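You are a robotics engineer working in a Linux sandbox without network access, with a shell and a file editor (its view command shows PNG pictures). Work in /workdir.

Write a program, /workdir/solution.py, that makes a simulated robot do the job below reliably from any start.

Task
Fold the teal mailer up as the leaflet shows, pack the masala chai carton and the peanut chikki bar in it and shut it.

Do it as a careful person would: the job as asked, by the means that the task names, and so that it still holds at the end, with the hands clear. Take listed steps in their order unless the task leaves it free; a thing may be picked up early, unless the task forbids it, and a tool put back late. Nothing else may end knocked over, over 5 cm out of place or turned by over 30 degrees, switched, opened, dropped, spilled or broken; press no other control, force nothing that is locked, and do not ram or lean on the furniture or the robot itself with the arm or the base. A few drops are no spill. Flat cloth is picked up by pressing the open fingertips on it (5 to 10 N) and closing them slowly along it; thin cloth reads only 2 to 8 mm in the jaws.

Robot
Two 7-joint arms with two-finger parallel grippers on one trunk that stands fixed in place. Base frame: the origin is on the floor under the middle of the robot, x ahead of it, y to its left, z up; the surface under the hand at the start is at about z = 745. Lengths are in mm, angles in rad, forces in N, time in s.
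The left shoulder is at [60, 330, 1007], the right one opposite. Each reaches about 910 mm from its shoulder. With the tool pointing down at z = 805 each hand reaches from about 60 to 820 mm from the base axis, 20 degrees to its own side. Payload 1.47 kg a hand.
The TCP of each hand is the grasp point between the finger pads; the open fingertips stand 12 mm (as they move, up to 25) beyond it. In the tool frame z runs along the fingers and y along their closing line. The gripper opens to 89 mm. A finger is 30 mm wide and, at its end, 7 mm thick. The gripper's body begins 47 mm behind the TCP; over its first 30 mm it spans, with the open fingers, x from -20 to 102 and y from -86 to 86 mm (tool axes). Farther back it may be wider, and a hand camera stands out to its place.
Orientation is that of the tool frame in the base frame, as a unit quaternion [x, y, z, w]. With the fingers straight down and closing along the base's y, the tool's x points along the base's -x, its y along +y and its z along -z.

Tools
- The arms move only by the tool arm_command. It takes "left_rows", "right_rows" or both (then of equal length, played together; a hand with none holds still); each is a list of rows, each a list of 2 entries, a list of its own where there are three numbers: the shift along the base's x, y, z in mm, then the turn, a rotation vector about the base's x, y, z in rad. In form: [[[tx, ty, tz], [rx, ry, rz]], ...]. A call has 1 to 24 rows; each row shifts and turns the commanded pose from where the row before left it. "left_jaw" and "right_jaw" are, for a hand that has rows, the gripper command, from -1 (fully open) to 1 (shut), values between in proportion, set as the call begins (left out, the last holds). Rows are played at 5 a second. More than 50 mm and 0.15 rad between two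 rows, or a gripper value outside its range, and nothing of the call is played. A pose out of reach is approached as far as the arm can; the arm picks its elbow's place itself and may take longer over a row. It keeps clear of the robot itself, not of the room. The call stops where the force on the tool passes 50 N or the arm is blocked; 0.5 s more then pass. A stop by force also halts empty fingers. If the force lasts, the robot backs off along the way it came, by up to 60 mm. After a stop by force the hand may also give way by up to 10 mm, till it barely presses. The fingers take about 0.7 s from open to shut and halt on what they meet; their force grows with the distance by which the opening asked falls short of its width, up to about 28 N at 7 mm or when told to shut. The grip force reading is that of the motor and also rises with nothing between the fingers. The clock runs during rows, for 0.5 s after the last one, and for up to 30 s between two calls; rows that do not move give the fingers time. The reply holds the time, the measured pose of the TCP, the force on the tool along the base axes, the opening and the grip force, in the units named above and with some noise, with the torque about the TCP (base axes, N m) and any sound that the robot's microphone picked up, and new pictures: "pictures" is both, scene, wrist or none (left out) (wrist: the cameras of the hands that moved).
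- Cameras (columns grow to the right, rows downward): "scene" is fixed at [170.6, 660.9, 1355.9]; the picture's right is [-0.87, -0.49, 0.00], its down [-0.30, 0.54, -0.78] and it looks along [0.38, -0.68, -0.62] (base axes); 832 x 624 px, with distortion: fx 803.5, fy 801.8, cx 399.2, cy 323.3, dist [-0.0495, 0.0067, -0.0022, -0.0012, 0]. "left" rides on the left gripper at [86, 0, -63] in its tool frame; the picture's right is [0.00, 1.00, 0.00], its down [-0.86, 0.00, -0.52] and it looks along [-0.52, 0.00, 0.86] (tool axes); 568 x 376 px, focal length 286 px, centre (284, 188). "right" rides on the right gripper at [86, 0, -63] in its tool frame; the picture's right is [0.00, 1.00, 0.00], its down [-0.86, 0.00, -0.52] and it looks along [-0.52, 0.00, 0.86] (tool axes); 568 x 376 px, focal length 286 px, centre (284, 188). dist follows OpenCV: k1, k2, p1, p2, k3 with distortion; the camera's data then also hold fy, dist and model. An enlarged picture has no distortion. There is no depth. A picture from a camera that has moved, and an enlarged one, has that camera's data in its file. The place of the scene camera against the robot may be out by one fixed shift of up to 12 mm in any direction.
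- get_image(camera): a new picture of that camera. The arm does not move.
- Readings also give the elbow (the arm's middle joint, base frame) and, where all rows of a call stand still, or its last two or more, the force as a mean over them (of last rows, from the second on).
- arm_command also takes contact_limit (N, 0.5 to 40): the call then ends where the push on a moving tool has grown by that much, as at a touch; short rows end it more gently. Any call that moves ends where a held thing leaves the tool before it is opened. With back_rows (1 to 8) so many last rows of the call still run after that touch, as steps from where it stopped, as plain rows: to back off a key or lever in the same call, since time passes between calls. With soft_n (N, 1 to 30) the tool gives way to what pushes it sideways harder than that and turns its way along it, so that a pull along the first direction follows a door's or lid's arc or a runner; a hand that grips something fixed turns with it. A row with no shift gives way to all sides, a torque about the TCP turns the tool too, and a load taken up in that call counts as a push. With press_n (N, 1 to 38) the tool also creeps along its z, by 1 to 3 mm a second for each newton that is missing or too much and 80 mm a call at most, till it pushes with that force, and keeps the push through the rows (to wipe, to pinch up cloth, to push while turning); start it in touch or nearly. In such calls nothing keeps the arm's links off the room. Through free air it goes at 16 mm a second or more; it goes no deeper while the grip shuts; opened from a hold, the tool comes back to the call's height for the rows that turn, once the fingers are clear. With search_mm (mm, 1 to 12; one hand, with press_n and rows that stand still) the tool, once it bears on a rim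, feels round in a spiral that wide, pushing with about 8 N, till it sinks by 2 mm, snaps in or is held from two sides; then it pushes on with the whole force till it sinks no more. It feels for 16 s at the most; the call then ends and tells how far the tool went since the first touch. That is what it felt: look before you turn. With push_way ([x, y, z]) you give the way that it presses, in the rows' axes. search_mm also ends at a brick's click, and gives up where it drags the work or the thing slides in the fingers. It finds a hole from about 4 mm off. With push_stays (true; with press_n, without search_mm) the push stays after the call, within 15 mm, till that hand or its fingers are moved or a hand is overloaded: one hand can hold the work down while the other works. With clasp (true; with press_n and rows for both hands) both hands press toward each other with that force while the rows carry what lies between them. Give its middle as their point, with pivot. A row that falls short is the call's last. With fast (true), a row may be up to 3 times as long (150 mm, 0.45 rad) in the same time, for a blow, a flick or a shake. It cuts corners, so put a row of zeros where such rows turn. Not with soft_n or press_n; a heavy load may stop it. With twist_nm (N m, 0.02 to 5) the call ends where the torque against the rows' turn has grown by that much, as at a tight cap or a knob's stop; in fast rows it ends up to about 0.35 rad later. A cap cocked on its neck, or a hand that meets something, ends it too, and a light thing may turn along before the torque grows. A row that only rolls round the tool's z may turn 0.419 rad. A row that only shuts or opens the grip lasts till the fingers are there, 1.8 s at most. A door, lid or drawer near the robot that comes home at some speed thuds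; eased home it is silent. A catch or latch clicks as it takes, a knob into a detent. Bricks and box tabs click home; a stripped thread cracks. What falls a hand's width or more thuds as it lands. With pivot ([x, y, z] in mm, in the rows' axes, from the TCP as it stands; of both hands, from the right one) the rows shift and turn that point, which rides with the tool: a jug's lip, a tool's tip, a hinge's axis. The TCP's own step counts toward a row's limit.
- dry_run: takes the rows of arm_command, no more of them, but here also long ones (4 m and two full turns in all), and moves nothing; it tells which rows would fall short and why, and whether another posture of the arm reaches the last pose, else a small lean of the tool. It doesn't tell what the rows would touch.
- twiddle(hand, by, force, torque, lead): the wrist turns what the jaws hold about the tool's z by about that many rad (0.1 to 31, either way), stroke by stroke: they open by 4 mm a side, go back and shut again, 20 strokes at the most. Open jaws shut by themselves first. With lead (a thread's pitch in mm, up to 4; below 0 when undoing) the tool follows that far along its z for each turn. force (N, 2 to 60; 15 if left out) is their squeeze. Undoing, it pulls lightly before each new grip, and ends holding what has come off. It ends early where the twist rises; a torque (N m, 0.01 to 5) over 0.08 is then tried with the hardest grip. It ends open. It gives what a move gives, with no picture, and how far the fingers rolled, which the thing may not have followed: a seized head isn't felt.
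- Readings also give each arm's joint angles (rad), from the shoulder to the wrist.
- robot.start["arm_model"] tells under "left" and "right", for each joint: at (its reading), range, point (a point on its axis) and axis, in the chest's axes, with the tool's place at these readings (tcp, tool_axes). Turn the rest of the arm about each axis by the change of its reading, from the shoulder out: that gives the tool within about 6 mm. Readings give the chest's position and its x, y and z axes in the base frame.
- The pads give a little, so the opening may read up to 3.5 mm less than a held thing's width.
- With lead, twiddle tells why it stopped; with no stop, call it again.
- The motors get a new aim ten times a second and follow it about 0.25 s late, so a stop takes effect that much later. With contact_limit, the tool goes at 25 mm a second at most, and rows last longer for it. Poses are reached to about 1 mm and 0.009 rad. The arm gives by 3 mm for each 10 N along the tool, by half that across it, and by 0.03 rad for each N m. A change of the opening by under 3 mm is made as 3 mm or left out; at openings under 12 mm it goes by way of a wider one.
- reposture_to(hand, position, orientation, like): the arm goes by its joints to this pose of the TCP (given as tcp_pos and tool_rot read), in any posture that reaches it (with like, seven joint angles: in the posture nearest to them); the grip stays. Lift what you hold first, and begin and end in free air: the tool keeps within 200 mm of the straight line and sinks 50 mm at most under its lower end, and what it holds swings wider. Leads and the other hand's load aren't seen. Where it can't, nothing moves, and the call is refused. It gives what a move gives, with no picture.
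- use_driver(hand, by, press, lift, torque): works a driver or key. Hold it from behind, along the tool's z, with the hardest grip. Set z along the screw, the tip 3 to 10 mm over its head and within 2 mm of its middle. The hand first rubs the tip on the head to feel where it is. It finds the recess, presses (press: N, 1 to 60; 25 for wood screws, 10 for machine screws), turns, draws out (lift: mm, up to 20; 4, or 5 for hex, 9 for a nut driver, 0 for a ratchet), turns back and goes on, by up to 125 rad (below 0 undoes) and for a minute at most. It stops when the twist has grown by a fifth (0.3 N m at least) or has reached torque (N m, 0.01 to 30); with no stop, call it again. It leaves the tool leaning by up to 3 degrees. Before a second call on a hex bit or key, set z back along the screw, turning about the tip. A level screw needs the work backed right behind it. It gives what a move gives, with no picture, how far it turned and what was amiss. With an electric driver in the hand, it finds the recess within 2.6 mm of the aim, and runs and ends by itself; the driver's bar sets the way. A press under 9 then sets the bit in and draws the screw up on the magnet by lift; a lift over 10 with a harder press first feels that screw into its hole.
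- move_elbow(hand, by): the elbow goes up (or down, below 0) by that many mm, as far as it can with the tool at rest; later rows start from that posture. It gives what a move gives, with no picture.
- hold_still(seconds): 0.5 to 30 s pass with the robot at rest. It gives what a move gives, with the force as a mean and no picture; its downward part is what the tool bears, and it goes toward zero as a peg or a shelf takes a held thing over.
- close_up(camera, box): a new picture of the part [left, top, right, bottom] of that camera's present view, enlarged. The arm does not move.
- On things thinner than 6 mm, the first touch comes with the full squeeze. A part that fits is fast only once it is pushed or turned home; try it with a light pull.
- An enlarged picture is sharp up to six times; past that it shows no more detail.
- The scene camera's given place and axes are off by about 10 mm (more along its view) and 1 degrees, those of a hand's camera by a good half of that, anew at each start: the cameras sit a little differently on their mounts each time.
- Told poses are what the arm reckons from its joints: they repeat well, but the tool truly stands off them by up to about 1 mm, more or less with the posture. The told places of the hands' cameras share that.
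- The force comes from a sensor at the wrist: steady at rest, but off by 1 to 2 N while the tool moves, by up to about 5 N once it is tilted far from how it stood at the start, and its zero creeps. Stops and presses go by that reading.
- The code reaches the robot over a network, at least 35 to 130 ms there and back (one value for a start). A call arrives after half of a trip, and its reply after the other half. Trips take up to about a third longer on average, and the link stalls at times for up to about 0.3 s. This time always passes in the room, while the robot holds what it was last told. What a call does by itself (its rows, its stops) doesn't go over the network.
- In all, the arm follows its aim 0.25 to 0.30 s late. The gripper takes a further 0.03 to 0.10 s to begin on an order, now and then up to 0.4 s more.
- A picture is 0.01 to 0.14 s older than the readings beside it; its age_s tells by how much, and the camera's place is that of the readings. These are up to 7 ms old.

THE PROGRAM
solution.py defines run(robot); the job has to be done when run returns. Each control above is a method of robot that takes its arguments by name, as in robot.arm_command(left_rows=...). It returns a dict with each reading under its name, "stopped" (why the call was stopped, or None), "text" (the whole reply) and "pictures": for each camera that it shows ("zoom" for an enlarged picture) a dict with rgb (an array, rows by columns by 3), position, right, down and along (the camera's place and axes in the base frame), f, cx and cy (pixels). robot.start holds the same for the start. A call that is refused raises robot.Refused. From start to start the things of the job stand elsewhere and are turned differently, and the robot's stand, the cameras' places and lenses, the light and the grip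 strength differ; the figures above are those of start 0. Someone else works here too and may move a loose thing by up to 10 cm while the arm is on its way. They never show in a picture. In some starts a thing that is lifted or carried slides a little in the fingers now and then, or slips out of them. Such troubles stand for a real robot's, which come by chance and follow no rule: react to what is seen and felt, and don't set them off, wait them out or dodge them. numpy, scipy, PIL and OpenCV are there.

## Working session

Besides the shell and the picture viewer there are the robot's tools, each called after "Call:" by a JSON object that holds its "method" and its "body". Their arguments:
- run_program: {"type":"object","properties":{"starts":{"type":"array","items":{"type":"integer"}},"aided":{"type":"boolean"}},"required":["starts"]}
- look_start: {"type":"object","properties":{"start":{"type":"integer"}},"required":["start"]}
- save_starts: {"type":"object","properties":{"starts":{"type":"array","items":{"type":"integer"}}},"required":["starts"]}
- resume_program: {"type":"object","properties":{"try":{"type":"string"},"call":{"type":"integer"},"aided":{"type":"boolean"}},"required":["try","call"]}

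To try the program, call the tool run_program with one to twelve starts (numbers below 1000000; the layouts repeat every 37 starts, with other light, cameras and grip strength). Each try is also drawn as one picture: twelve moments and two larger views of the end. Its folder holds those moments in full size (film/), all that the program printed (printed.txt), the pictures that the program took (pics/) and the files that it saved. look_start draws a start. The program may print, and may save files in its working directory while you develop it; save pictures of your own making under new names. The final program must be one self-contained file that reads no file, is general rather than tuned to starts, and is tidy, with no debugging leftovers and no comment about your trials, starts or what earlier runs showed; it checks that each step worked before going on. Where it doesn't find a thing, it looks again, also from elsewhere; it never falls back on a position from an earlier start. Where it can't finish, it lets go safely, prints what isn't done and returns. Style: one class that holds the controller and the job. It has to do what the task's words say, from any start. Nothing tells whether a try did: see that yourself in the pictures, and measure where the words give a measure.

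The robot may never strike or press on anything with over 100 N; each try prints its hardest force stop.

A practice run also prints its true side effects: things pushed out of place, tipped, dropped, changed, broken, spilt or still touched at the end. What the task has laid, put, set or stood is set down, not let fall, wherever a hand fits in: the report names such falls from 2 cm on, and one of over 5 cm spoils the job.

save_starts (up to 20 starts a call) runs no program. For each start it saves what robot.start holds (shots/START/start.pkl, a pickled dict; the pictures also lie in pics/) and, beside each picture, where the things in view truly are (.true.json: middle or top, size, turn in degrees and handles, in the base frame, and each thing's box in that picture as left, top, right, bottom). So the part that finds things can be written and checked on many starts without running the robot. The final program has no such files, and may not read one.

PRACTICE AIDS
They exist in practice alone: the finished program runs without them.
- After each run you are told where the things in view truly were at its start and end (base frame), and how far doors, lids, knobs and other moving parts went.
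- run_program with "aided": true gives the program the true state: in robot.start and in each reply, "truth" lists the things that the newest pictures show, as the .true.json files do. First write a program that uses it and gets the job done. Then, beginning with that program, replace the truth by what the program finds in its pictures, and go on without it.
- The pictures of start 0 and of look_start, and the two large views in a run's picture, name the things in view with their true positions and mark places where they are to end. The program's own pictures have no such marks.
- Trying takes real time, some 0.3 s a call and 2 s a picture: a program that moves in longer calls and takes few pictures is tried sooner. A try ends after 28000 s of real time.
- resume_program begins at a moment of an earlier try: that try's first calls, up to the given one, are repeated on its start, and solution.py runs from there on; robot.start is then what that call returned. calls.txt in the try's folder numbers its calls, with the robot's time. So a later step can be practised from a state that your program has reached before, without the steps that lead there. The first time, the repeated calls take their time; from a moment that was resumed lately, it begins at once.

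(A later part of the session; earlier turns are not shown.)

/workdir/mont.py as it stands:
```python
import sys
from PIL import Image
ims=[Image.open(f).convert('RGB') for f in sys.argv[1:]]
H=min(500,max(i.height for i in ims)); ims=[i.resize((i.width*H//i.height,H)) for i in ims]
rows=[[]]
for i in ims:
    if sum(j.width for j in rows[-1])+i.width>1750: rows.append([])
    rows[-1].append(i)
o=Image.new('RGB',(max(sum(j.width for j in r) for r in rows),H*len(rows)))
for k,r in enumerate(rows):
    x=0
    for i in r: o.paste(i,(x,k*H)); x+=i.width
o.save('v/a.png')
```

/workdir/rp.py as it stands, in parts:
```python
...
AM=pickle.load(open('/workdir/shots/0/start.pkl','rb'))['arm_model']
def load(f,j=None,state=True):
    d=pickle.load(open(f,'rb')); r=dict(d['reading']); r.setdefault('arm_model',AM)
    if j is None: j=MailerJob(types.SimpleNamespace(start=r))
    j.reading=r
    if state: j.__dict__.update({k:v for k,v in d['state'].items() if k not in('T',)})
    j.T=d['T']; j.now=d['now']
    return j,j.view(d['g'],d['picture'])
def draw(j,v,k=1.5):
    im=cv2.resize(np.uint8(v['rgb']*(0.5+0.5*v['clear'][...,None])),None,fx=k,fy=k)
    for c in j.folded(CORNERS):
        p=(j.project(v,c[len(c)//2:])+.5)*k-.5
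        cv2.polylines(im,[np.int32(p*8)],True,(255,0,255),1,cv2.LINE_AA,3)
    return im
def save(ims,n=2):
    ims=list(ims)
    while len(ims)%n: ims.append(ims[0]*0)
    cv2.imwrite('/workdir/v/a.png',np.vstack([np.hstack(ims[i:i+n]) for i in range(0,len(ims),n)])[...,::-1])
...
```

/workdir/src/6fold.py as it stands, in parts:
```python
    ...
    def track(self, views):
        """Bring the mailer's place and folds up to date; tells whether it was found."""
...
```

```bash
cd /workdir; for d in runs/058*; do echo == $d; cat $d/log.txt; done
```

```text
== runs/058_start11
STEP 0 finding the things call 0 t 0.0
STEP 1 sliding the blank to the table's edge call 18 t 20.1
 slid to [400.4 -17.8 257. ] crowding 0.0 goal [459.-31.j 257. +0.j]
 look 25 r ok 0.95 [0.2 0.2 0.1] [403.1 -17.2 256.3] err [-0.4  0.9 -0.3  0. ] F=0/nan B=0/-0
STEP 2 folding up the front wall call 25 t 30.4
 look 31 r ok 1.00 [0.5 0.3 0.2] [403.2 -17.9 256.2] err [-1.1  0.5 -0.2  0. ] F=0/0 B=0/0
 look 38 r ok 0.99 [0.4 0.3 0.1] [403.3 -17.9 256.4] err [-1.   0.5 -0.4  0. ] F=88/84 B=0/0
STEP 3 creasing the back wall call 38 t 55.6
 look 57 r ok 0.93 [0.3 0.3 0.1] [402.9 -14.  256.7] err [-1.2  0.9 -0.7  0. ] F=88/84 B=26/26
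STEP 4 folding up the back wall call 57 t 91.1
 look 65 r ok 0.96 [0.3 0.3 0.1] [407.5 -11.6 257.6] err [-1.6  0.1  0.4  0. ] F=88/84 B=88/86
STEP 5 folding in the right back ear call 65 t 116.8
 look 71 r ok 0.80 [0.3 0.3 0.1] [422.9  -7.3 262.3] err [-1.3 -0.1 -0.3  0. ] F=88/84 B=82/80 rbe=91/nan rw=0/53
STEP 6 folding in the right front ear call 71 t 132.1
 look 77 r ok 0.77 [0.3 0.4 0.1] [422.6  -7.8 262.3] err [-1.9  0.1 -0.3  0. ] F=88/80 B=75/73 rfe=91/92 rw=0/52
STEP 7 folding in the left back ear call 77 t 145.5
 look 83 r ok 0.73 [0.5 0.8 0.2] [421.1  -8.6 262.4] err [-1.7  0.7 -0.4  0. ] F=84/80 B=74/nan rbe=91/70 rw=0/52 lbe=-11/nan
 look 89 l ok 0.87 [0.3 0.4 0.1] [421.6  -6.5 262.3] err [ 0.4  0.4 -0.3  0. ] F=82/80 B=74/73 rbe=91/70 rw=0/52 lbe=-10/-11
 look 96 l ok 0.76 [0.3 0.4 0.1] [421.7  -6.5 262.3] err [ 0.5  0.3 -0.3  0. ] F=81/80 B=75/75 rbe=91/70 rw=0/47 lbe=91/91
STEP 8 folding in the left front ear call 96 t 184.1
 look 103 l ok 0.81 [0.3 0.4 0.1] [421.4  -6.6 262.3] err [ 0.3  0.6 -0.3  0. ] F=82/80 B=75/75 rbe=91/70 rw=0/47 lfe=91/93
STEP 9 rolling the left side wall call 103 t 198.9
 look 108 r ok 0.78 [0.3 0.4 0.1] [421.1 -10.2 262.3] err [-2.2 -0.4 -0.3  0. ] F=82/80 B=76/nan rbe=91/70 rw=0/47 lO=0/-0
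 look 115 l ok 0.84 [0.4 0.4 0.2] [419.9  -9.1 262.4] err [ 0.9  0.2 -0.4  0. ] F=90/90 B=85/85 rbe=91/70 rw=0/47 lO=0/0
   ! 123 ['stopped in row 4 (left hand): the held thing left the tool; the commanded pose is now the measured one']
   ! 125 ['stopped in row 3 (left hand): the held thing left the tool; the commanded pose is now the measured one']
   ! 132 ['heard: click, click']
 look 140 l ok 0.87 [0.4 0.5 0.4] [418.6  -8.  263.1] err [-0.1  0.4 -0.1  0. ] F=90/90 B=88/88 rbe=91/70 rw=0/47 lO=91/nan
STEP 10 rolling the right side wall call 140 t 264.4
 look 146 l ok 0.82 [0.3 0.4 0.2] [418.1  -7.9 262.7] err [-0.   0.9  0.3  0. ] F=91/90 B=89/nan rbe=91/70 rO=0/nan rw=0/47
 look 150 r ok 0.74 [0.5 0.4 0.2] [418.8  -8.9 263.2] err [-2.  -0.1 -0.2  0. ] F=91/90 B=89/88 rbe=91/70 rO=0/nan rw=0/47
 look 173 r FAIL 0.53 [0.5 0.5 0.4] [419.7  -9.4 263.3] err [-1.4  0.1  0.7  0. ] F=91/90 B=89/88 rbe=91/58 rO=90/nan rw=0/40
 look 175 r FAIL 0.15 [1.1 0.6 0.5] [442.9  -6.3 253.2] err [  8.3 -21.4  10.8   0. ] F=91/90 B=89/88 rbe=91/58 rO=90/5
 look 177 r FAIL 0.37 [0.3 0.5 0.2] [412.3 -71.  262.9] err [-63.5  -0.2   1.1   0. ] F=91/90 B=89/88 rbe=91/58 rO=90/5
TROUBLE 177 the mailer cannot be made out
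== runs/058_start19
STEP 0 finding the things call 0 t 0.0
STEP 1 sliding the blank to the table's edge call 18 t 24.5
 slid to [ 529.7 -119.4  262. ] crowding 0.0 goal [589.-128.j 262.  +0.j]
 look 25 r ok 0.96 [0.2 0.2 0.1] [ 532.3 -119.9  260.4] err [ 0.1 -0.3  0.6  0. ] F=0/nan B=0/-0
STEP 2 folding up the front wall call 25 t 35.3
 look 31 r ok 1.00 [0.5 0.4 0.2] [ 532.8 -120.1  260.5] err [ 0.1 -0.8  0.5  0. ] F=0/0 B=0/0
 look 38 r ok 0.99 [0.4 0.3 0.1] [ 532.7 -120.7  260.8] err [-0.7  0.1  0.2  0. ] F=89/85 B=0/0
STEP 3 creasing the back wall call 38 t 59.6
 look 57 r ok 0.92 [0.3 0.3 0.1] [ 533.5 -117.6  260.9] err [-0.5 -0.5  0.1  0. ] F=89/85 B=26/26
STEP 4 folding up the back wall call 57 t 94.8
 look 66 r ok 0.93 [0.3 0.3 0.1] [ 534.5 -117.5  260.8] err [-0.4 -0.5  0.2  0. ] F=88/84 B=86/84
STEP 5 folding in the right back ear call 66 t 123.8
 look 73 r FAIL 0.54 [0.6 0.4 0.2] [504.2 -87.6 247. ] err [-0.4 -0.4 -0.   1. ] F=88/84 B=86/85 lid=0/8 rbe=91/17 rw=0/-80
 look 75 r ok 0.74 [0.4 0.3 0.1] [504.4 -87.3 247. ] err [-0.1 -0.4  0.   1. ] F=86/84 B=91/85 lid=0/8 rbe=17/17 rw=0/-80
TROUBLE 77 the ear still stands out
== runs/058_start3
STEP 0 finding the things call 0 t 0.0
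STEP 1 sliding the blank to the table's edge call 18 t 19.9
 slid to [367.5 111.  284.5] crowding 5.0 goal [426.+126.j 284.  +0.j]
 look 25 r ok 0.96 [0.2 0.2 0.1] [369.8 111.6 284.2] err [ 0.6  0.  -0.2  0. ] F=0/nan B=0/0
STEP 2 folding up the front wall call 25 t 30.6
 look 31 l ok 1.00 [0.5 0.3 0.1] [370.2 111.9 284.2] err [ 0.8 -0.4 -0.2  0. ] F=0/0 B=0/0
 look 39 l ok 0.98 [0.4 0.3 0.1] [370.  112.2 284. ] err [ 1.4  0.7 -0.   0. ] F=89/84 B=0/0
STEP 3 creasing the back wall call 39 t 60.2
   ! 50 ['stopped in row 3 (left hand): the force on the tool passed its limit at 59 N (the readings are from after the stop); the commanded pose is now the measured one']
TROUBLE 50 the arm was stopped (stopped in row 3 (left hand): the force on the tool passed its limit at 59 N (the readings are from after the stop); the commanded pose is now the measured one)
== runs/058_start9
STEP 0 finding the things call 0 t 0.0
STEP 1 sliding the blank to the table's edge call 18 t 19.8
 slid to [537.2 251.8 174.7] crowding 2.0 goal [487.+99.j 284. +0.j]
 look 25 r ok 1.00 [0.3 0.2 0.1] [543.4 255.  172.7] err [ 0.5 -0.9  0.3  0. ] F=0/0 B=0/0
 slid to [466.  231.  222.3] crowding 1.0 goal [487.+99.j 284. +0.j]
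 look 32 r ok 0.98 [0.3 0.2 0.1] [485.7 249.1 213. ] err [-0.8 -0.6 -0.   0. ] F=0/0 B=0/-0
 slid to [439.  145.3 260. ] crowding 0.0 goal [487.+99.j 284. +0.j]
 look 39 r ok 1.00 [0.2 0.2 0.1] [441.5 149.5 258.6] err [-0.3 -0.6  0.4  0. ] F=0/nan B=0/-0
 slid to [428.4  85.  283.5] crowding 0.0 goal [487.+99.j 284. +0.j]
 look 46 r ok 0.95 [0.2 0.2 0.1] [430.3  85.5 283.3] err [-0.5 -0.2 -0.3  0. ] F=0/nan B=0/0
STEP 2 folding up the front wall call 46 t 67.2
 look 53 l ok 1.00 [0.5 0.3 0.1] [430.4  86.  283.2] err [-0.1 -0.4 -0.2  0. ] F=0/0 B=0/0
   ! 56 ['stopped in row 7 (right hand): the force on the tool passed its limit at 50 N (the readings are from after the stop); the commanded pose is now the measured one']
TROUBLE 56 the arm was stopped (stopped in row 7 (right hand): the force on the tool passed its limit at 50 N (the readings are from after the stop); the commanded pose is now the measured one)
```

```bash
cd /workdir && tail -8 runs/058_start9/moves.txt; tail -4 runs/058_start9/q.txt; echo; tail -12 runs/058_start3/moves.txt; tail -5 runs/058_start3/q.txt; echo; awk '$1>=28 && $1<=36 || $1>=44 && $1<=52' runs/058_start11/moves.txt
```

```text
48 70.0 repose 319 r[145.2  90.1 234.9] F[ 0.3  0.3 -0.1] w0.0 l[162.   66.  191.2] F[ 0.2  0.3 -0.1] w0.0
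49 71.5 hold 723 r[ 62.   30.5 118.6] F[-0.9  0.6  0.4] w0.0 l[162.1  65.8 191.2] F[-0.  -0.1 -0.4] w0.0
50 73.1 hold 724 r[11.7 30.3 10. ] F[-0.3  0.9  0.1] w0.0 l[161.9  65.9 191.2] F[ 0.1  0.2 -0.4] w0.0
51 75.3 hold 728 r[12.5 28.8  3.8] F[ 0.4 -3.1 28.5] w0.0 l[162.2  65.6 191.4] F[ 0.   0.  -0.3] w0.0
52 77.0 park 682 r[12.5 28.8  3.8] F[ 0.3 -3.  28.5] w0.0 l[145.4  90.4 234.8] F[ 0.5  0.3 -0.2] w0.0
54 79.8 fold_front 768 r[12.9 28.6  3.8] F[ 0.3 -3.4 28.9] w0.0 l[  24.7 -140.3   17.8] F[0.  0.1 0.2] w0.0
55 82.3 fold_front 769 r[12.9 28.7  3.8] F[ 0.4 -2.8 28.4] w0.0 l[ 25.9 -95.3  35.7] F[ 0.4 -2.2 -3.9] w0.0
56 84.3 fold_front 771 r[14.2 29.8  5.4] F[1.3 0.8 3.5] w0.0 l[ 23.7 -29.6  35.8] F[-0.6 -1.1  3.7] w0.0
52 park 682 [ 0.4  0.6  0.3  2.   0.9  0.5 -0.4] [ 235. -238. 1229.] [ 0.5 -0.2 -0.3  2.1 -0.   1.2  0.5] [  71.  341. 1304.]
54 fold_front 768 [ 0.4  0.6  0.3  2.   0.9  0.5 -0.4] [ 235. -238. 1229.] [ 0.3 -0.1  0.8  2.8 -1.1  0.5  2.3] [  66.  290. 1302.]
55 fold_front 769 [ 0.4  0.6  0.3  2.   0.9  0.5 -0.4] [ 235. -238. 1229.] [ 0.2 -0.1  0.7  2.7 -1.   0.5  2.1] [  61.  295. 1303.]
56 fold_front 771 [ 0.4  0.6  0.3  2.   0.9  0.5 -0.4] [ 235. -239. 1230.] [ 0.2  0.   0.5  2.6 -0.4  0.4  1.2] [ 112.  298. 1298.]

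38 60.2 repose 319 r[11.6 29.1  3.7] F[ 0.4 -1.6 28.1] w0.0 l[155.1  84.8 234.8] F[-0.2 -0.3  0.1] w0.0
40 61.8 release 750 r[36.8 25.8 69.9] F[-0.2  0.3  0.4] w0.0 l[154.9  84.9 234.6] F[-0.  -0.1 -0.1] w0.0
41 63.3 hold 724 r[66.4 89.  10. ] F[0.2 0.5 0.3] w0.0 l[154.9  85.4 234.8] F[ 0.1  0.1 -0.1] w0.0
42 65.5 hold 728 r[67.1 87.   3.6] F[-0.4 -1.5 24.5] w0.0 l[155.   85.  234.9] F[-0.1  0.  -0.1] w0.0
43 70.6 pinch 734 r[67.1 87.   3.6] F[ 0.4 -2.6 25.9] w0.0 l[ 45.6 -60.1  23.7] F[ 0.  -0.3 -0.1] w40.0
44 72.1 pinch 737 r[67.1 87.   3.6] F[-0.5 -1.2 24.3] w0.0 l[ 45.1 -57.4  23.5] F[ 0.2 -2.2 -0.2] w2.9
45 77.6 crease_back 790 r[66.3 87.9  3.5] F[-1.7  0.  23.7] w0.0 l[ 45.9  14.4 114.8] F[-2.  -1.9 -0.8] w3.2
46 78.9 crease_back 790 r[66.3 87.9  3.5] F[-1.8  0.  23.6] w0.0 l[ 45.9  14.4 114.8] F[-1.9 -1.7 -0.8] w3.2
47 80.1 crease_back 791 r[66.3 87.7  3.4] F[-1.3 -0.2 23.1] w0.0 l[ 46.1 -31.8  78.7] F[-3.4  1.1  0.4] w3.2
48 81.5 release 750 r[90.4 84.3 73.1] F[-0.2  0.3  0.1] w0.0 l[ 44.6 -32.5  78.6] F[-0.4  0.1  0. ] w3.2
49 82.8 crease_back 794 r[186.6  60.6  91.9] F[-0.   0.3  0. ] w0.0 l[ 44.6 -32.5  78.6] F[-0.3  0.1  0.2] w3.2
50 84.1 crease_back 795 r[186.4  61.   92. ] F[ 0.5  0.7 -0.2] w0.0 l[ 40.2 -34.9  53.9] F[-0.4  0.2  5.3] w2.9
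46 crease_back 790 [ 0.5  0.6  0.1  2.   1.   0.6 -0.5] [ 232. -231. 1229.] [ 1.1  0.4 -1.2  2.2  0.9  1.6 -1.6] [ 158.  242. 1274.]
47 crease_back 791 [ 0.5  0.6  0.1  2.   1.   0.6 -0.5] [ 232. -231. 1229.] [ 1.2 -0.4 -1.   2.8  0.5  0.7 -1.4] [  70.  427. 1288.]
48 release 750 [ 0.5  0.4  0.1  2.   0.8  0.7 -0.3] [ 196. -255. 1261.] [ 1.2 -0.4 -1.   2.8  0.5  0.7 -1.4] [  70.  427. 1288.]
49 crease_back 794 [ 0.3  0.2  0.   2.2  0.8  0.8 -0.5] [ 166. -291. 1282.] [ 1.2 -0.4 -1.   2.8  0.5  0.7 -1.4] [  70.  427. 1288.]
50 crease_back 795 [ 0.3  0.2  0.   2.2  0.8  0.8 -0.4] [ 167. -290. 1282.] [ 1.2 -0.5 -0.9  3.   0.5  0.2 -1.4] [  57.  448. 1280.]

28 35.4 hold 724 r[162.8  66.  190.2] F[ 0.4  0.2 -0.4] w0.0 l[11.  30.2  9.5] F[-0.7 -1.5 -0.1] w0.0
29 37.6 hold 728 r[162.9  65.7 190.4] F[ 0.5  0.5 -0.3] w0.0 l[12.3 28.6  3.1] F[-0.5 -3.2 28.2] w0.0
30 38.6 park 682 r[144.3  89.1 234.2] F[0.2 0.4 0. ] w0.0 l[12.3 28.6  3.1] F[-0.2 -3.  27.5] w0.0
32 41.5 fold_front 768 r[  24.3 -142.4   17. ] F[-0.1 -0.4 -0.3] w0.0 l[13.  28.3  3.1] F[-0.5 -3.1 27.9] w0.0
33 44.1 fold_front 769 r[ 25.  -97.2  35.4] F[ 0.4 -2.8 -3.4] w0.0 l[13.  28.3  3.1] F[-0.8 -3.2 28.3] w0.0
34 49.4 fold_front 771 r[ 23.2 -28.8  29. ] F[ 2.1 -7.2  6. ] w0.0 l[13.  28.4  3.1] F[-0.4 -2.6 27.9] w0.0
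35 51.4 fold_front 771 r[ 23.2 -28.8  29. ] F[ 2.1 -6.9  5.6] w0.0 l[13.  28.4  3.1] F[-0.4 -2.5 27.9] w0.0
36 53.0 fold_front 773 r[  39.2 -110.8  100.5] F[ 0.3  0.2 -0.4] w0.0 l[13.  28.5  3.1] F[-0.4 -2.6 28.1] w0.0
44 73.2 crease_back 790 r[ 46.3  13.3 114.3] F[ 3.6 -2.9 -0.6] w3.1 l[66.4 87.1  4. ] F[ 0.7 -3.3 25.1] w0.0
45 74.3 crease_back 790 r[ 46.2  13.2 114.4] F[ 3.6 -3.1 -0.8] w3.1 l[66.4 87.1  4. ] F[ 0.6 -3.2 25. ] w0.0
46 76.3 crease_back 791 r[ 45.1 -34.   77.8] F[ 2.6  0.6 -0.1] w2.9 l[67.  87.4  3.2] F[ 0.1 -2.5 23.6] w0.0
47 77.6 release 750 r[ 43.8 -34.   77.8] F[-0.   0.2 -0.1] w2.9 l[88.9 85.1 73.8] F[-0.2 -1.   0.3] w0.0
48 78.8 crease_back 794 r[ 43.8 -34.1  77.7] F[-0.2  0.5 -0.6] w2.9 l[186.9  59.6  92.2] F[-0.5 -1.2  0. ] w0.0
49 80.1 crease_back 795 r[ 43.  -56.7  22.9] F[-0.4 -0.3  0.2] w2.9 l[186.9  59.6  92.2] F[-0.2 -1.2 -0.1] w0.0
50 81.3 release 750 r[ 43.1 -56.7  23. ] F[-0.1  0.4 -0.4] w3.1 l[209.3  59.6 177.8] F[-0.3 -1.   0.3] w0.0
51 83.1 hold 724 r[ 43.  -57.   23.1] F[ 0.1 -0.1  0.5] w3.1 l[157.9  10.2   9.5] F[-0.5 -0.7  0.1] w0.0
52 85.3 hold 728 r[ 43.1 -57.   22.9] F[-1.6  1.4 -0.9] w2.9 l[158.2   8.8   3.2] F[ 2.3 -3.7 32.2] w0.0
```

```bash
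cd /workdir && ls runs/058_start9/pics | tail -3; ls runs/058_start3/pics | tail -3; ls runs/058_start3/film; python3 mont.py $(ls runs/058_start9/pics/*scene.png | tail -1) $(ls runs/058_start3/pics/*scene.png | tail -1) $(ls runs/058_start19/pics/*scene.png | tail -1)
```

```text
065_left.png
070_scene.json
070_scene.png
048_left.png
064_scene.json
064_scene.png
00_0s.png
01_5s.png
02_20s.png
03_25s.png
04_31s.png
05_43s.png
06_51s.png
07_63s.png
08_71s.png
09_78s.png
10_84s.png
11_84s.png
```

View /workdir/v/a.png

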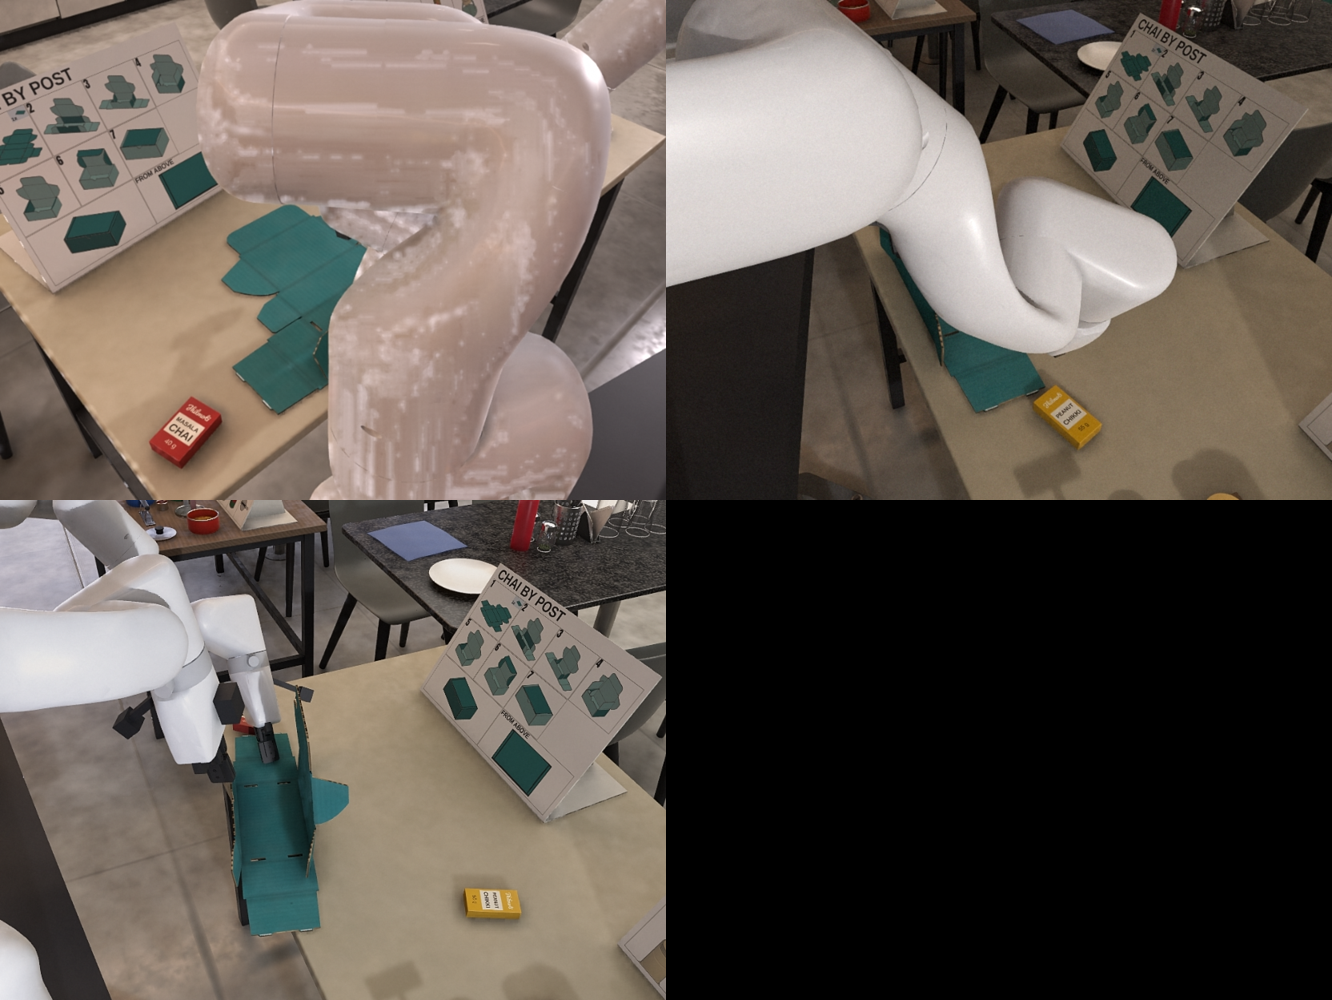

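```bash
cd /workdir && awk '$1>=30' runs/058_start3/q.txt | cut -c1-200 | awk -F']' '{print $1 "]" , $3 "]" $4 "]"}' | sed 's/\[[^]]*\]//' ; python3 -c "
from rp import *
print(np.round(AM['left']['range'],2).tolist()); print(np.round(AM['left']['point']), AM['left']['tcp'])"; cat steps.py
```

```text
30 park 682   [ 0.3 -0.4 -0.2  2.3 -0.1  1.2  0.5] [   6.  358. 1298.]
32 fold_front 768   [ 0.7 -0.2  0.5  2.9 -0.9  0.6  2.3] [  29.  323. 1303.]
33 fold_front 769   [ 0.6 -0.3  0.4  2.9 -0.9  0.5  2.1] [  18.  335. 1302.]
34 fold_front 771   [ 0.7 -0.1 -0.   2.8 -0.4  0.4  1.2] [  72.  322. 1304.]
35 fold_front 771   [ 0.7 -0.1 -0.   2.8 -0.4  0.4  1.2] [  72.  322. 1304.]
36 fold_front 773   [ 0.9 -0.5 -0.1  2.8 -0.1  0.8  1.1] [   2.  411. 1287.]
37 park 682   [ 0.6 -0.5 -0.5  2.3 -0.1  1.2  0.9] [  -2.  402. 1289.]
38 repose 319   [ 0.1 -0.4 -0.   2.4  0.1  1.2  0.7] [ -13.  337. 1296.]
40 release 750   [ 0.1 -0.4 -0.   2.4  0.1  1.2  0.7] [ -13.  337. 1296.]
41 hold 724   [ 0.1 -0.4 -0.   2.4  0.1  1.2  0.7] [ -13.  337. 1296.]
42 hold 728   [ 0.1 -0.4 -0.   2.4  0.1  1.2  0.7] [ -13.  337. 1296.]
43 pinch 734   [ 1.5 -0.5 -1.   3.1  0.6 -0.  -1.5] [  93.  450. 1277.]
44 pinch 737   [ 1.5 -0.5 -1.1  3.1  0.6 -0.  -1.5] [  93.  449. 1278.]
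45 crease_back 790   [ 1.1  0.4 -1.2  2.2  0.9  1.6 -1.6] [ 158.  242. 1274.]
46 crease_back 790   [ 1.1  0.4 -1.2  2.2  0.9  1.6 -1.6] [ 158.  242. 1274.]
47 crease_back 791   [ 1.2 -0.4 -1.   2.8  0.5  0.7 -1.4] [  70.  427. 1288.]
48 release 750   [ 1.2 -0.4 -1.   2.8  0.5  0.7 -1.4] [  70.  427. 1288.]
49 crease_back 794   [ 1.2 -0.4 -1.   2.8  0.5  0.7 -1.4] [  70.  427. 1288.]
50 crease_back 795   [ 1.2 -0.5 -0.9  3.   0.5  0.2 -1.4] [  57.  448. 1280.]
[[-3.05, 3.05], [-2.02, 2.06], [-3.05, 3.05], [-0.05, 3.16], [-3.05, 3.05], [-1.66, 3.11], [-3.05, 3.05]]
[[ 60. 330.   0.]
 [ 60. 330.   0.]
 [-35. 433. 257.]
 [ 10. 418. 280.]
 [330. 272. 293.]
 [330. 272. 293.]
 [397. 238. 196.]] [396.6, 237.8, 45.9]
HAND={1:R,-1:L}
def S(c,g,tip,az,lean=(0,0),ref=(0,0),w=None):
    return c.P(HAND[g],(tip[0]*g,tip[1],tip[2]),az if g>0 else 180-az,(lean[0]*g,lean[1]),(ref[0],ref[1]*g),w)
def path(c,g,*ws,w=None,**kw):
    if w is not None: kw['jaw']={HAND[g]:w}
    return c.move({HAND[g]:[S(c,g,*x,w=w) for x in ws]},**kw)
def hold(c,g,xy,az,lean,ref=(0,0),via=(),n=30):
    path(c,g,*via,((*xy,6),az,lean,ref),w=0); c.hold(HAND[g],n)
HEEL=(-14.7,0); TOE=(14.7,0)
PAD=(0,4)
def front(c,g):
    h,o=HAND[g],HAND[-g]; ln=(0,-30)
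    c.repose(o,S(c,-g,(200,0,250),90)); c.repose(h,S(c,g,(150,-100,250),260))
    c.move({o:[S(c,-g,(40,30,100),90,(33,0),PAD,0),S(c,-g,(15,30,6),90,(33,0),PAD,0)],h:[S(c,g,(25,-128,60),270,ln,HEEL,0)]},jaw={o:0,h:0})
    c.press(o,8,(0,0,-1),6); c.say('down',o,PAD)
    for _ in range(4):
        path(c,g,((25,-128,20),270,ln,HEEL))
        hit=path(c,g,((25,-128,-10),270,ln,HEEL),step=3,contact_limit=3); c.say('probe',h,HEEL)
        z=c.pt(h,HEEL)[2]; path(c,g,((25,-128,28),270,ln,HEEL))
        d=33+np.clip(z*1.73,0,26) if hit else 25
        k=int(d//10)+1; c.press(o,8,(0,0,-1),1,[(0,-d/k,0)]*k); c.say('drag',o,PAD); c.look(o); c.frame()
        if z<13: break
    c.hold(o,26); c.look(o); c.frame(); c.say('hold',o,PAD)
    dn=vec(0,0.5,-0.866)
    path(c,g,((25,-128,25),270,ln,HEEL),((25,-128,-26),270,ln,HEEL),((25,-108,-26),270,ln,HEEL),*[(wall(a,63,25)+dn*b,270,ln,HEEL) for a,b in [(0,23),(8,22),(16,20),(28,18),(42,16),(60,13)]],step=25); c.say('up',h,HEEL)
    path(c,g,*[(wall(a,r,25),270,(0,-l),HEEL) for a,r,l in [(75,51,28),(90,52,25),(110,53,20),(125,53,15),(140,53,12),(150,53,10)]],dwell=25); c.say('150',h,HEEL)
    path(c,g,*[(wall(a,53,25),270,(0,-8),HEEL) for a in (125,100,70)],((25,-110,100),270),((130,-80,110),225,(15,0))); c.say('rel',h,HEEL)
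def grip(c,g,x=45,z=24):
    h=HAND[g]
    path(c,g,*[((x+30,-61,80),180,(30,0))]*4,((x,-59,z),180,(30,0)),w=40,dwell=1)
    path(c,g,((x,-56.5,z),180,(30,0)),w=0,dwell=3,pictures='wrist'); c.say('grip',h); c.frame()
def ungrip(c,g,x=45):
    c.jaw(HAND[g],30); path(c,g,((x+35,-57,85),180,(30,0)))
def swing(c,g,tip,R3,az=180,lean=(30,0)):
    h=HAND[g]; p=S(c,g,tip,az,lean); Q=c.M@R3@c.M.T@tool(*p[3:])
    up=-Q[:,2]; n=np.hypot(*up[:2]); ln=up[:2]/max(n,1e-9)*np.degrees(np.arctan2(n,up[2]))
    x=rot(rad([-ln[1],ln[0],0])).T@Q[:,0]; a=np.degrees(np.arctan2(x[1],x[0]))
    return np.r_[c.o+c.M@(vec(*tip)*[g,1,1])-Q@[0,0,tiplen(c.w[h])],p[3]+wrap(a-p[3]),ln]
def back(c,g):
    h,o=HAND[g],HAND[-g]; ref=TOE
    c.lift(o,3); path(c,-g,((70,88,30),90,(33,0),PAD))
    grip(c,g)
    hold(c,-g,(70,88),90,(33,0),PAD,n=22); c.look(h); c.frame(); c.say('hold',o,PAD)
    def at(t):
        l=0.72*t
        return swing(c,g,(45,56.5-113*cosd(t)+22.6*sind(l),1.4+113*sind(t)+22.6*cosd(l)),rot([-rad(l),0,0]))
    c.move({h:[at(t) for t in (0,10,20,30,40,50,60)]},dwell=20); c.say('raised',h)
    c.move({h:[at(t) for t in (50,40,30)]}); c.say('30',h)
    c.lift(o,20); path(c,-g,((170,88,60),90,(33,0),PAD))
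    c.move({h:[at(t) for t in (20,10,0)]}); c.say('low',h)
def back2(c,g):
    h,o=HAND[g],HAND[-g]; ref=TOE
    hold(c,-g,(162,10),90,(33,0),PAD,[((170,20,40),90,(33,0),PAD)],30); c.say('hold',o,PAD)
    ungrip(c,g); c.look(h); c.frame(); c.say('rel',h)
    path(c,g,((180,60,90),225,(28,0)),((170,215,70),270,(25,0),ref),((108,228,50),270,(25,0),ref),((100,225,15),270,(25,0),ref),w=0)
    path(c,g,*[(wall(a,r,103-dz*0.47,1)-[0,0,dz],270,(l,0),ref) for a,r,dz,l in [(20,158,40,25),(27,157,36,25),(35,156,32,27),(45,156,27,30),(60,156,22,30)]],step=25); c.say('60',h,ref)
    path(c,g,(wall(75,157,93,1)-[0,0,22],270,(30,0),ref),*[(wall(a,r,x,1),270,(32,0),ref) for a,r,x in [(90,132,98),(105,128,98),(120,120,90),(130,100,76),(138,75,68),(142,58,62),(147,54,60)]],step=25,dwell=45,pictures='scene'); c.say('146',h,ref)
    path(c,g,*[(wall(a,r,x,1),270,(32,0),ref) for a,r,x in [(140,60,64),(134,80,70),(128,100,80),(118,122,95),(100,128,100),(85,130,103),(68,130,108)]],((200,110,130),270,(32,0)),((200,0,130),270,(20,0)),step=25,pictures='scene'); c.say('rel',h,ref)
def ear(c,g,e):
    def at(phi,z,lean,rho=39):
        u=vec(cosd(phi),-e*sind(phi),0); n=vec(-sind(phi),-e*cosd(phi),0)
        p=vec(90,e*(56.5+0.15*z),z)+rho*u-1.4*n
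        return (p-vec(5*np.clip(4*n[0],-1,1),14.7*np.clip(3*n[1],-1,1),0),270,lean)
    if e>0:
        path(c,g,((190,20,80),270,(35,-8)),((185,115,55),270,(52,-8)),((170,120,40),270,(52,-10)),((131,120,30),270,(54,-14)),((131,100,30),270,(54,-18)),w=0)
        ws=[((130,60,29),270,(54,-18)),((127,36,26),270,(53,-18)),((121,25,22),270,(50,-15)),((114,16,20),270,(46,-12)),((97,8,15),270,(33,-10)),at(115,12,(20,-8)),at(140,10,(12,-8)),at(163,9,(10,-8))]
    else:
        path(c,g,((175,-40,90),270,(15,0)),((170,-104,60),270,(15,0)),((160,-106,24),270,(15,0)),((126,-106,20),270,(15,0)),at(-20,18,(15,0)),w=0)
        ws=[at(15,16,(15,0)),at(45,16,(15,0)),at(70,16,(12,0)),at(90,16,(10,0)),at(115,14,(10,0)),at(140,11,(10,0)),at(163,10,(10,0))]
    path(c,g,*ws,step=12,astep=4,dwell=15); c.look(); c.say('ear',HAND[g])
    path(c,g,at(140,12,(10,-3)),at(115,16,(12,-3)),at(90,22,(15,-3)),((125,0,50),270,(20,-3)),((150,0,85),270,(20,0)),step=25); c.look(); c.say('rel',HAND[g])
def upright(c,g):
    path(c,g,((200,40,130),270,(32,0)),((195,135,130),270,(32,0)),((110,135,130),270,(32,0)),*[(wall(a,130,100,1),270,(32,0),TOE) for a in (65,80,97)],step=35,dwell=3); c.look(); c.say('push',HAND[g])
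    path(c,g,(wall(72,130,100,1),270,(32,0),TOE),((200,115,130),270,(32,0)),((215,0,110),270,(35,0))); c.look(); c.say('upright',HAND[g])
def firm(c,paths,**kw):
    for _ in range(3):
        r=c.move(paths,**kw)
        if not r or 'held thing' not in r: return r
        paths={h:v[-1:] for h,v in paths.items()}
def side(c,g,piv=200,tilt=9,x=45):
    h,o=HAND[g],HAND[-g]
    def roll(t): t*=tilt; return S(c,-g,(piv-(piv-x)*cosd(t)+24*sind(t),-56.5,(piv-x)*sind(t)+24*cosd(t)),180,(30+t,0))
    T=lambda X,z,l,ref=(0,0),w=None:S(c,g,(X,-3,z),270,(l,0),ref,w)
    c.move({h:[T(240,80,45),T(250,65,45),T(238,28,45)],o:[roll(0),roll(1)]},dwell=1); c.look(o); c.say('rolled',h)
    c.move({h:[T(212,28,45),T(210,30,45),T(206,35,45),T(199,42,45)],o:[roll(1),roll(.67),roll(.33),roll(0)]},step=8); c.look(o); c.say('under',h)
    arc=lambda a,r:(93.4+r*cosd(a)+1.4*sind(a),1.4+r*sind(a))
    c.move({h:[T(*arc(a,r),l,(0,4)) for a,r,l in [(32,108,45),(45,108,42),(60,110,35),(75,112,28)]]},step=20); c.look(o); c.say('75',h)
    W=46; B=(0,W/2+4)
    c.move({h:[T(*arc(77,112),25,B,W)]},jaw={h:W},step=12); c.look(o); c.say('open',h,B)
    c.move({h:[T(X,z,l,B) for X,z,l in [(95,113,20),(80,112,18),(62,100,15),(52,84,10),(48,66,6)]]},step=10); c.look(o); c.say('over',h,B)
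    lock(c,g)
def lock(c,g):
    h,o=HAND[g],HAND[-g]; W=46; B=(0,W/2+4)
    T=lambda X,z,l,ref=(0,0),w=None:S(c,g,(X,-3,z),270,(l,0),ref,w)
    firm(c,{h:[T(X,z,l,B) for X,z,l in [(47,52,3),(46,38,0)]]},step=7); c.look(o); c.say('down',h,B)
    for w,z in [(38,28),(32,16),(32,8),(20,8),(0,8)]:
        firm(c,{h:[T(95.3-max(w,10)/2,z,0,(0,0),max(w,10))]},jaw={h:w},step=6,dwell=2 if w else 8); c.look(o); c.say(f'w{w}',h)
    T=lambda X,Y,z,l,w=None:S(c,g,(X,Y,z),270,(0,-l),(0,0),w)
    c.jaw(h,16)
    firm(c,{h:[T(89,-3,12,0),T(89,8,20,15),T(89,22,25,30)]},step=12,dwell=1); c.look(o); c.say('lean',h)
    c.press(h,7,(0,0,-1),6); c.say('press',h)
    z=[(np.zeros(3),np.zeros(3))]
    c.send({h:z*4},{h:0},press_n=7,push_way=[0,0,-1]); c.say('shut',h)
    c.send({h:z*3},{h:16},press_n=12,push_way=[0,0,-1]); c.say('open',h)
    c.press(h,36,(0,0,-1),10); ok='click' in c.last['text']; c.look(o); c.say('press',h)
    c.by(h,(0,-3,10)); firm(c,{h:[T(89,0,80,20),T(100,-10,110,5)]},jaw={h:26}); c.look(o); c.look(); c.say('rel',h)
    if c.ang('lr'[g>0]+'O')<85: raise Stop()
def swap(c,g):
    c.lift(HAND[g],30); path(c,g,((190,-20,110),135,(30,0)),((130,-61,110),180,(30,0))); grip(c,g)
def middle(c,g,x=68):
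    hold(c,g,(x,-3),180,(30,0),HEEL,[((x+50,-3,90),180,(30,0),HEEL)]*3,28); c.look(HAND[g]); c.frame(); c.say('hold',HAND[g],HEEL)
def zoom(c,h,p,half=45):
    c.look(h); k=c.last['pictures'][h]
    d=c.o+c.M@vec(*p)-k['position']; z=d@k['along']; u=k['cx']+k['f']*(d@k['right'])/z; v=k['cy']+k['f']*(d@k['down'])/z
    c.r.close_up(camera=h,box=[int(u-half*1.5),int(v-half),int(u+half*1.5),int(v+half)])

def pack(c,g,name,X):
    h=HAND[g]; c.look(); c.look(h); c.frame(); t=c.T[name]; W=min(t['size'][:2]); p=c.M.T@(vec(*t['centre'])-c.o)*[g,1,1]
    a=t['yaw']-c.yaw+(90 if t['size'][0]<t['size'][1] else 0); a=a if g>0 else 180-a; az=110+(a-110)%180
    path(c,g,((p[0],p[1],130),az),((p[0],p[1],60),az),((p[0],p[1],4),az),w=W+25,dwell=1)
    path(c,g,((p[0],p[1],4),az),w=W-4,dwell=3); c.say('grip',h); print(c.last[h+'_grasp_force'])
    path(c,g,((p[0],p[1],105),az),((p[0],p[1],110),az),((150,-10,110),270),((X,-5,105),270),((X,-5,100),270),((X,-5,14),270),dwell=1); c.say('over',h)
    path(c,g,((X,-5,3),270),step=3,contact_limit=4); c.say('down',h)
    c.jaw(h,W+8); path(c,g,((X,-5,100),270),((X,-5,105),270),((170,-10,130),225,(15,0)),pictures='wrist'); c.say('packed',h); print(c.M.T@(vec(*c.T[name]['centre'])-c.o),c.T[name]['yaw']-c.yaw)
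def top(c,g,y=-15):
    h=HAND[g]
    path(c,g,((170,-30,130),90,(15,0),HEEL),((120,-30,110),0,(15,0),HEEL),((87,y-10,85),0,(15,0),HEEL),((87,y,72),0,(15,0),HEEL),w=0,dwell=1)
    c.press(h,20,(0,0,-1),8,push_stays=True); c.look(h); c.frame(); c.say('top',h,HEEL)
def onlid(a,s,f=0,r=0,t=1.4): return vec(56.5-s*sind(a)-r*sind(a+f)+t*cosd(a+f),64.7+s*cosd(a)+r*cosd(a+f)+t*sind(a+f))
def flap(c,g,end=110,beta=40,az=0):
    h=HAND[g]
    def at(t,a=0,out=0): return swing(c,g,(45+out*sind(beta),*onlid(a,109.6,t-a,22+out*cosd(beta),0)),rot([rad(t),0,0]),az,(beta,0))
    path(c,g,((190,20,260),az,(25,0)),w=70)
    c.move({h:[at(0,0,70),at(0,0,60),at(0,0,0)]},dwell=1)
    c.w[h]=0; c.move({h:[at(0)]},jaw={h:0},dwell=4); c.look(); c.say('pinch',h)
    c.move({h:[at(t,-10*t/end) for t in np.linspace(10,end,11)]},astep=7,dwell=15); c.look(); c.say('flap',h); print(c.last[h+'_joint angles'],c.last[h+'_elbow'])
    c.move({h:[at(t,a) for t,a in [(100,-7),(90,-4),(80,-2),(72,0)]]},astep=7)
    c.jaw(h,36); c.move({h:[at(72,0,50),at(60,0,70),at(30,0,110)]},astep=7); c.look(); c.say('rel',h)
def wing(c,g,end=175):
    h=HAND[g]
    def at(phi,lean,a=5,rho=43):
        y,z=onlid(a,52,t=0)
        return ((82.3+rho*cosd(phi)+1.4*sind(phi),y-rho*sind(phi)+1.4*cosd(phi)+4.2*np.clip(3*cosd(phi),-1,1),z),0,lean,HEEL)
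    path(c,g,((190,80,160),0,(45,0)),((160,85,125),0,(45,0),HEEL),((125,85,117),0,(45,0),HEEL),w=0,astep=7)
    path(c,g,*[at(p,(45,0),10) for p in (0,25,50,70,90)],step=12); c.look(); c.say('wing',h)
    path(c,g,at(115,(45,-8)),at(140,(42,-16),2),at(160,(40,-22),0),at(end,(40,-24),-3),step=12,dwell=20); c.look(); c.say('wing',h)
    path(c,g,at(150,(42,-20)),at(120,(45,-10)),at(90,(45,0)),at(60,(45,0),rho=50),((170,-20,140),0,(35,0)),step=20); c.look(); c.say('rel',h)
def shut(c,g,X=28,r=36):
    h=HAND[g]; on=lambda a,t=1.4:((X,*(onlid(a,95,t=t)+[4.2,0])),0,(0,0))
    path(c,g,((160,20,200),0,(15,0)),((110,85,215),0,(5,0)),((X,88,200),0),on(0,28),w=0)
    path(c,g,*[on(a) for a in (0,20,40,52,62)],step=20,dwell=20,pictures='wrist'); c.look(); c.say('lid',h)
    path(c,g,on(45),on(30),((X,-10,200),0,(0,-15)),pictures='wrist'); c.look(); c.say('rel',h)
    a0=c.ang('lid')+c.ang('B',90)-90; f0=c.ang('flap',65)
    def at(a,f,t=1.4,l=35):
        return ((X,*(onlid(a,109.6,f,r,t)-4.2*np.clip((a+f-90-l)/15,-1,1)*vec(cosd(l),sind(l)))),0,(0,-l))
    path(c,g,at(a0,f0,25),at(a0,f0),w=0); c.look(h); c.say('touch',h)
    for ws in ([(a0+4,85),(a0+10,105)],[(52,110),(58,110)],[(64,109),(69,106)]):
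        path(c,g,*[at(*x) for x in ws],step=10,pictures='wrist'); c.say(str(ws[-1]),h)
    c.wait(4)
    path(c,g,at(69,106,12),((X,-72,110),0,(0,-25)),((X,-40,125),0,(0,-15)),pictures='wrist'); c.say('free',h)
    path(c,g,((X,-42,85),0,(0,-10)),((X,-44,70),0,(0,-10)),step=8,pictures='wrist'); c.say('low',h)
    c.press(h,8,(0,0,-1),20,pictures='wrist'); c.say('home',h)
    c.by(h,(0,0,30),(0,0,60),dwell=5,pictures='wrist'); c.say('up',h)
    path(c,g,((170,-40,160),0,(15,0)))
```

```bash
cd /workdir && awk '$1>=58 && $1<=70' runs/058_start11/moves.txt;  echo; awk '$1>=58 && $1<=72' runs/058_start19/moves.txt; awk '$1>=64 && $1<=70' runs/058_start11/q.txt | cut -c1-80; awk '$1>=64 && $1<=72' runs/058_start19/q.txt | cut -c1-80
```

```text
58 94.8 fold_back 809 r[102.  240.8  15.4] F[ 0.2 -0.4 -0.1] w0.0 l[154.6  10.9   3.1] F[ 2.3 -3.4 31.8] w0.0
59 97.2 fold_back 811 r[ 94.7 151.3 114.4] F[-0.3  0.2 -0.8] w0.0 l[154.5  10.8   3.2] F[ 2.6 -2.7 30.6] w0.0
60 102.6 fold_back 814 r[61.4 31.8 36.2] F[ 1.1  2.5 10.7] w0.0 l[158.1  11.9   3.2] F[-2.7 -3.9 32.8] w0.0
61 108.0 fold_back 814 r[61.3 30.9 35. ] F[0.3 2.2 8.1] w0.0 l[158.1  11.9   3.2] F[-2.7 -3.9 33.3] w0.0
62 110.8 fold_back 814 r[61.3 30.8 34.8] F[0.3 2.3 7.7] w0.0 l[158.1  11.9   3.2] F[-2.7 -3.7 33. ] w0.0
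63 115.3 fold_back 816 r[201.7   0.7 139.6] F[-0.2 -0.   0.4] w0.0 l[157.8  11.8   3.2] F[-2.2 -3.  32.5] w0.0
64 116.8 park 682 r[137.8 -66.8 234.8] F[-0.1 -0.2 -0.7] w0.0 l[157.8  11.8   3.2] F[-2.  -2.9 32.1] w0.0
66 119.8 fold_ear 847 r[132.4 101.6  30.1] F[-0.6 -0.4 -0.3] w0.0 l[154.2  10.4   3.2] F[-1.7 -2.8 32.6] w0.0
67 125.2 fold_ear 849 r[62.7 33.3 12.7] F[11.3 -0.8  6.7] w0.0 l[159.2  11.8   3.1] F[-8.2 -2.1 32.1] w0.0
68 128.6 fold_ear 849 r[59.6 30.9 10.3] F[ 2.9 -0.7  1.2] w0.0 l[159.1  11.8   3.1] F[-7.8 -2.  32.2] w0.0
69 130.6 fold_ear 850 r[150.6  -4.7  85.3] F[-0.3 -1.  -0.6] w0.0 l[158.9  11.8   3.1] F[-7.6 -1.6 32.4] w0.0
70 132.1 park 682 r[138.2 -67.1 235.7] F[-0.3  0.1 -0.4] w0.0 l[158.9  11.8   3.1] F[-7.6 -1.9 32.7] w0.0

58 99.3 fold_back 809 r[100.1 240.2  14.6] F[-0.   0.1 -0.1] w0.0 l[155.    8.2   3.5] F[ 0.1 -1.5 31.9] w0.0
59 101.8 fold_back 811 r[ 93.1 151.1 113.9] F[0.6 1.4 0.2] w0.0 l[155.    8.2   3.5] F[-0.4 -2.  32.6] w0.0
60 107.2 fold_back 814 r[60.1 28.4 36.9] F[2.2 1.7 9.5] w0.0 l[155.6   8.7   3.7] F[-0.8 -1.5 31.8] w0.0
61 112.5 fold_back 814 r[59.9 28.3 36.4] F[2.1 1.5 8.5] w0.0 l[155.6   8.7   3.7] F[-0.7 -1.3 31.7] w0.0
62 115.3 fold_back 814 r[59.9 28.2 36.2] F[2.  1.3 8.1] w0.0 l[155.6   8.8   3.7] F[-0.7 -1.3 31.8] w0.0
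63 119.9 fold_back 816 r[200.   -0.5 138.9] F[ 0.1  0.  -0.1] w0.0 l[155.3   8.7   3.7] F[-0.5 -1.5 32.1] w0.0
64 121.3 park 682 r[136.8 -68.  234.1] F[0.3 0.  0. ] w0.0 l[155.3   8.7   3.7] F[ 0.4 -0.3 31.3] w0.0
65 123.8 repose 319 r[136.5 -67.6 234.5] F[-0.   0.1  0.1] w0.0 l[155.2   8.7   3.7] F[-0.3 -1.5 31.9] w0.0
67 127.2 fold_ear 847 r[131.1 100.3  30.7] F[ 0.1 -0.2 -0.3] w0.0 l[155.    7.5   3.7] F[-0.3 -1.4 32.2] w0.0
68 132.5 fold_ear 849 r[75.6 37.6 11.9] F[31.1 -0.  11.5] w0.0 l[172.   11.8   3.4] F[-16.3  -1.1  33.6] w0.0
69 135.9 fold_ear 849 r[66.  35.2 11.3] F[11.5  3.9  4.3] w0.0 l[171.6  11.7   3.4] F[-15.7  -1.3  33.6] w0.0
70 137.9 fold_ear 850 r[150.2  -5.2  86.5] F[ 0.   0.4 -0.1] w0.0 l[165.4  10.6   3.4] F[-10.4  -0.7  32.7] w0.0
71 139.3 park 682 r[137.1 -67.3 235.8] F[ 0.6  0.6 -0.3] w0.0 l[165.4  10.6   3.4] F[-10.   -0.1  32.1] w0.0
72 142.1 repose 319 r[137.  -67.1 235.4] F[ 0.1  0.3 -0.2] w0.0 l[165.4  10.6   3.4] F[-10.3  -0.7  32.7] w0.0
64 park 682 [ 0.9 -0.7 -0.1  2.5 -0.3  1.2 -1.7] [ -19. -446. 1270.] [ 0.3  0.3 
66 fold_ear 847 [ 1.9 -1.  -2.2  2.7 -0.8 -0.4 -2.7] [ 191. -561. 1141.] [ 0.3  
67 fold_ear 849 [ 3.1 -0.2 -2.5  2.6 -0.4  0.2 -2. ] [ 166. -309. 1284.] [ 0.3  
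68 fold_ear 849 [ 3.1 -0.2 -2.5  2.5 -0.4  0.2 -2. ] [ 169. -308. 1283.] [ 0.3  
69 fold_ear 850 [ 1.3 -0.5 -1.   2.8 -0.3  0.5 -2.4] [  64. -460. 1275.] [ 0.3  
70 park 682 [ 1.1 -0.7 -0.2  2.5 -0.3  1.2 -1.7] [   1. -458. 1269.] [ 0.3  0.3 
64 park 682 [ 1.6 -1.  -1.   2.3 -0.9  1.4 -1.7] [ 109. -550. 1202.] [ 0.1  0.6 
65 repose 319 [ 0.3 -0.4  0.   2.4 -0.1  1.  -2.4] [ -12. -349. 1295.] [ 0.1  0.
67 fold_ear 847 [ 1.7 -1.6 -1.9  2.1 -0.9  0.4 -2.8] [ 148. -614.  995.] [ 0.1  
68 fold_ear 849 [ 2.2 -0.8 -2.   2.2 -1.1  0.6 -2.1] [ 235. -485. 1191.] [ 0.1  
69 fold_ear 849 [ 2.3 -0.8 -2.   2.2 -1.1  0.6 -2. ] [ 241. -476. 1193.] [ 0.1  
70 fold_ear 850 [ 1.7 -0.9 -1.6  2.3 -0.8  0.9 -2.4] [ 137. -553. 1188.] [ 0.1  
71 park 682 [ 1.3 -0.7 -0.8  2.4 -0.7  1.2 -1.9] [  58. -497. 1253.] [ 0.1  0.6 
72 repose 319 [ 0.3 -0.4  0.   2.4 -0.1  1.  -2.4] [ -11. -349. 1296.] [ 0.1  0.
```

```bash
cd /workdir && cat > sv.py <<'E'
from rp import *
d=sys.argv[1]; ims=[]
for n in sys.argv[2:]:
    j,v=load(f'runs/{d}/v{int(n.strip("o")):03d}.pkl')
    if 'o' in n: print(j.track([v]),j.agreement); ims.append(draw(j,v))
    else: ims.append(cv2.resize(pickle.load(open(f'runs/{d}/v{int(n):03d}.pkl','rb'))['picture']['rgb'],None,fx=1.5,fy=1.5,interpolation=cv2.INTER_CUBIC))
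save(ims,min(2,len(ims)))
E
python3 sv.py 058_start11 83 103 140 150
```

```text
(no output)
```

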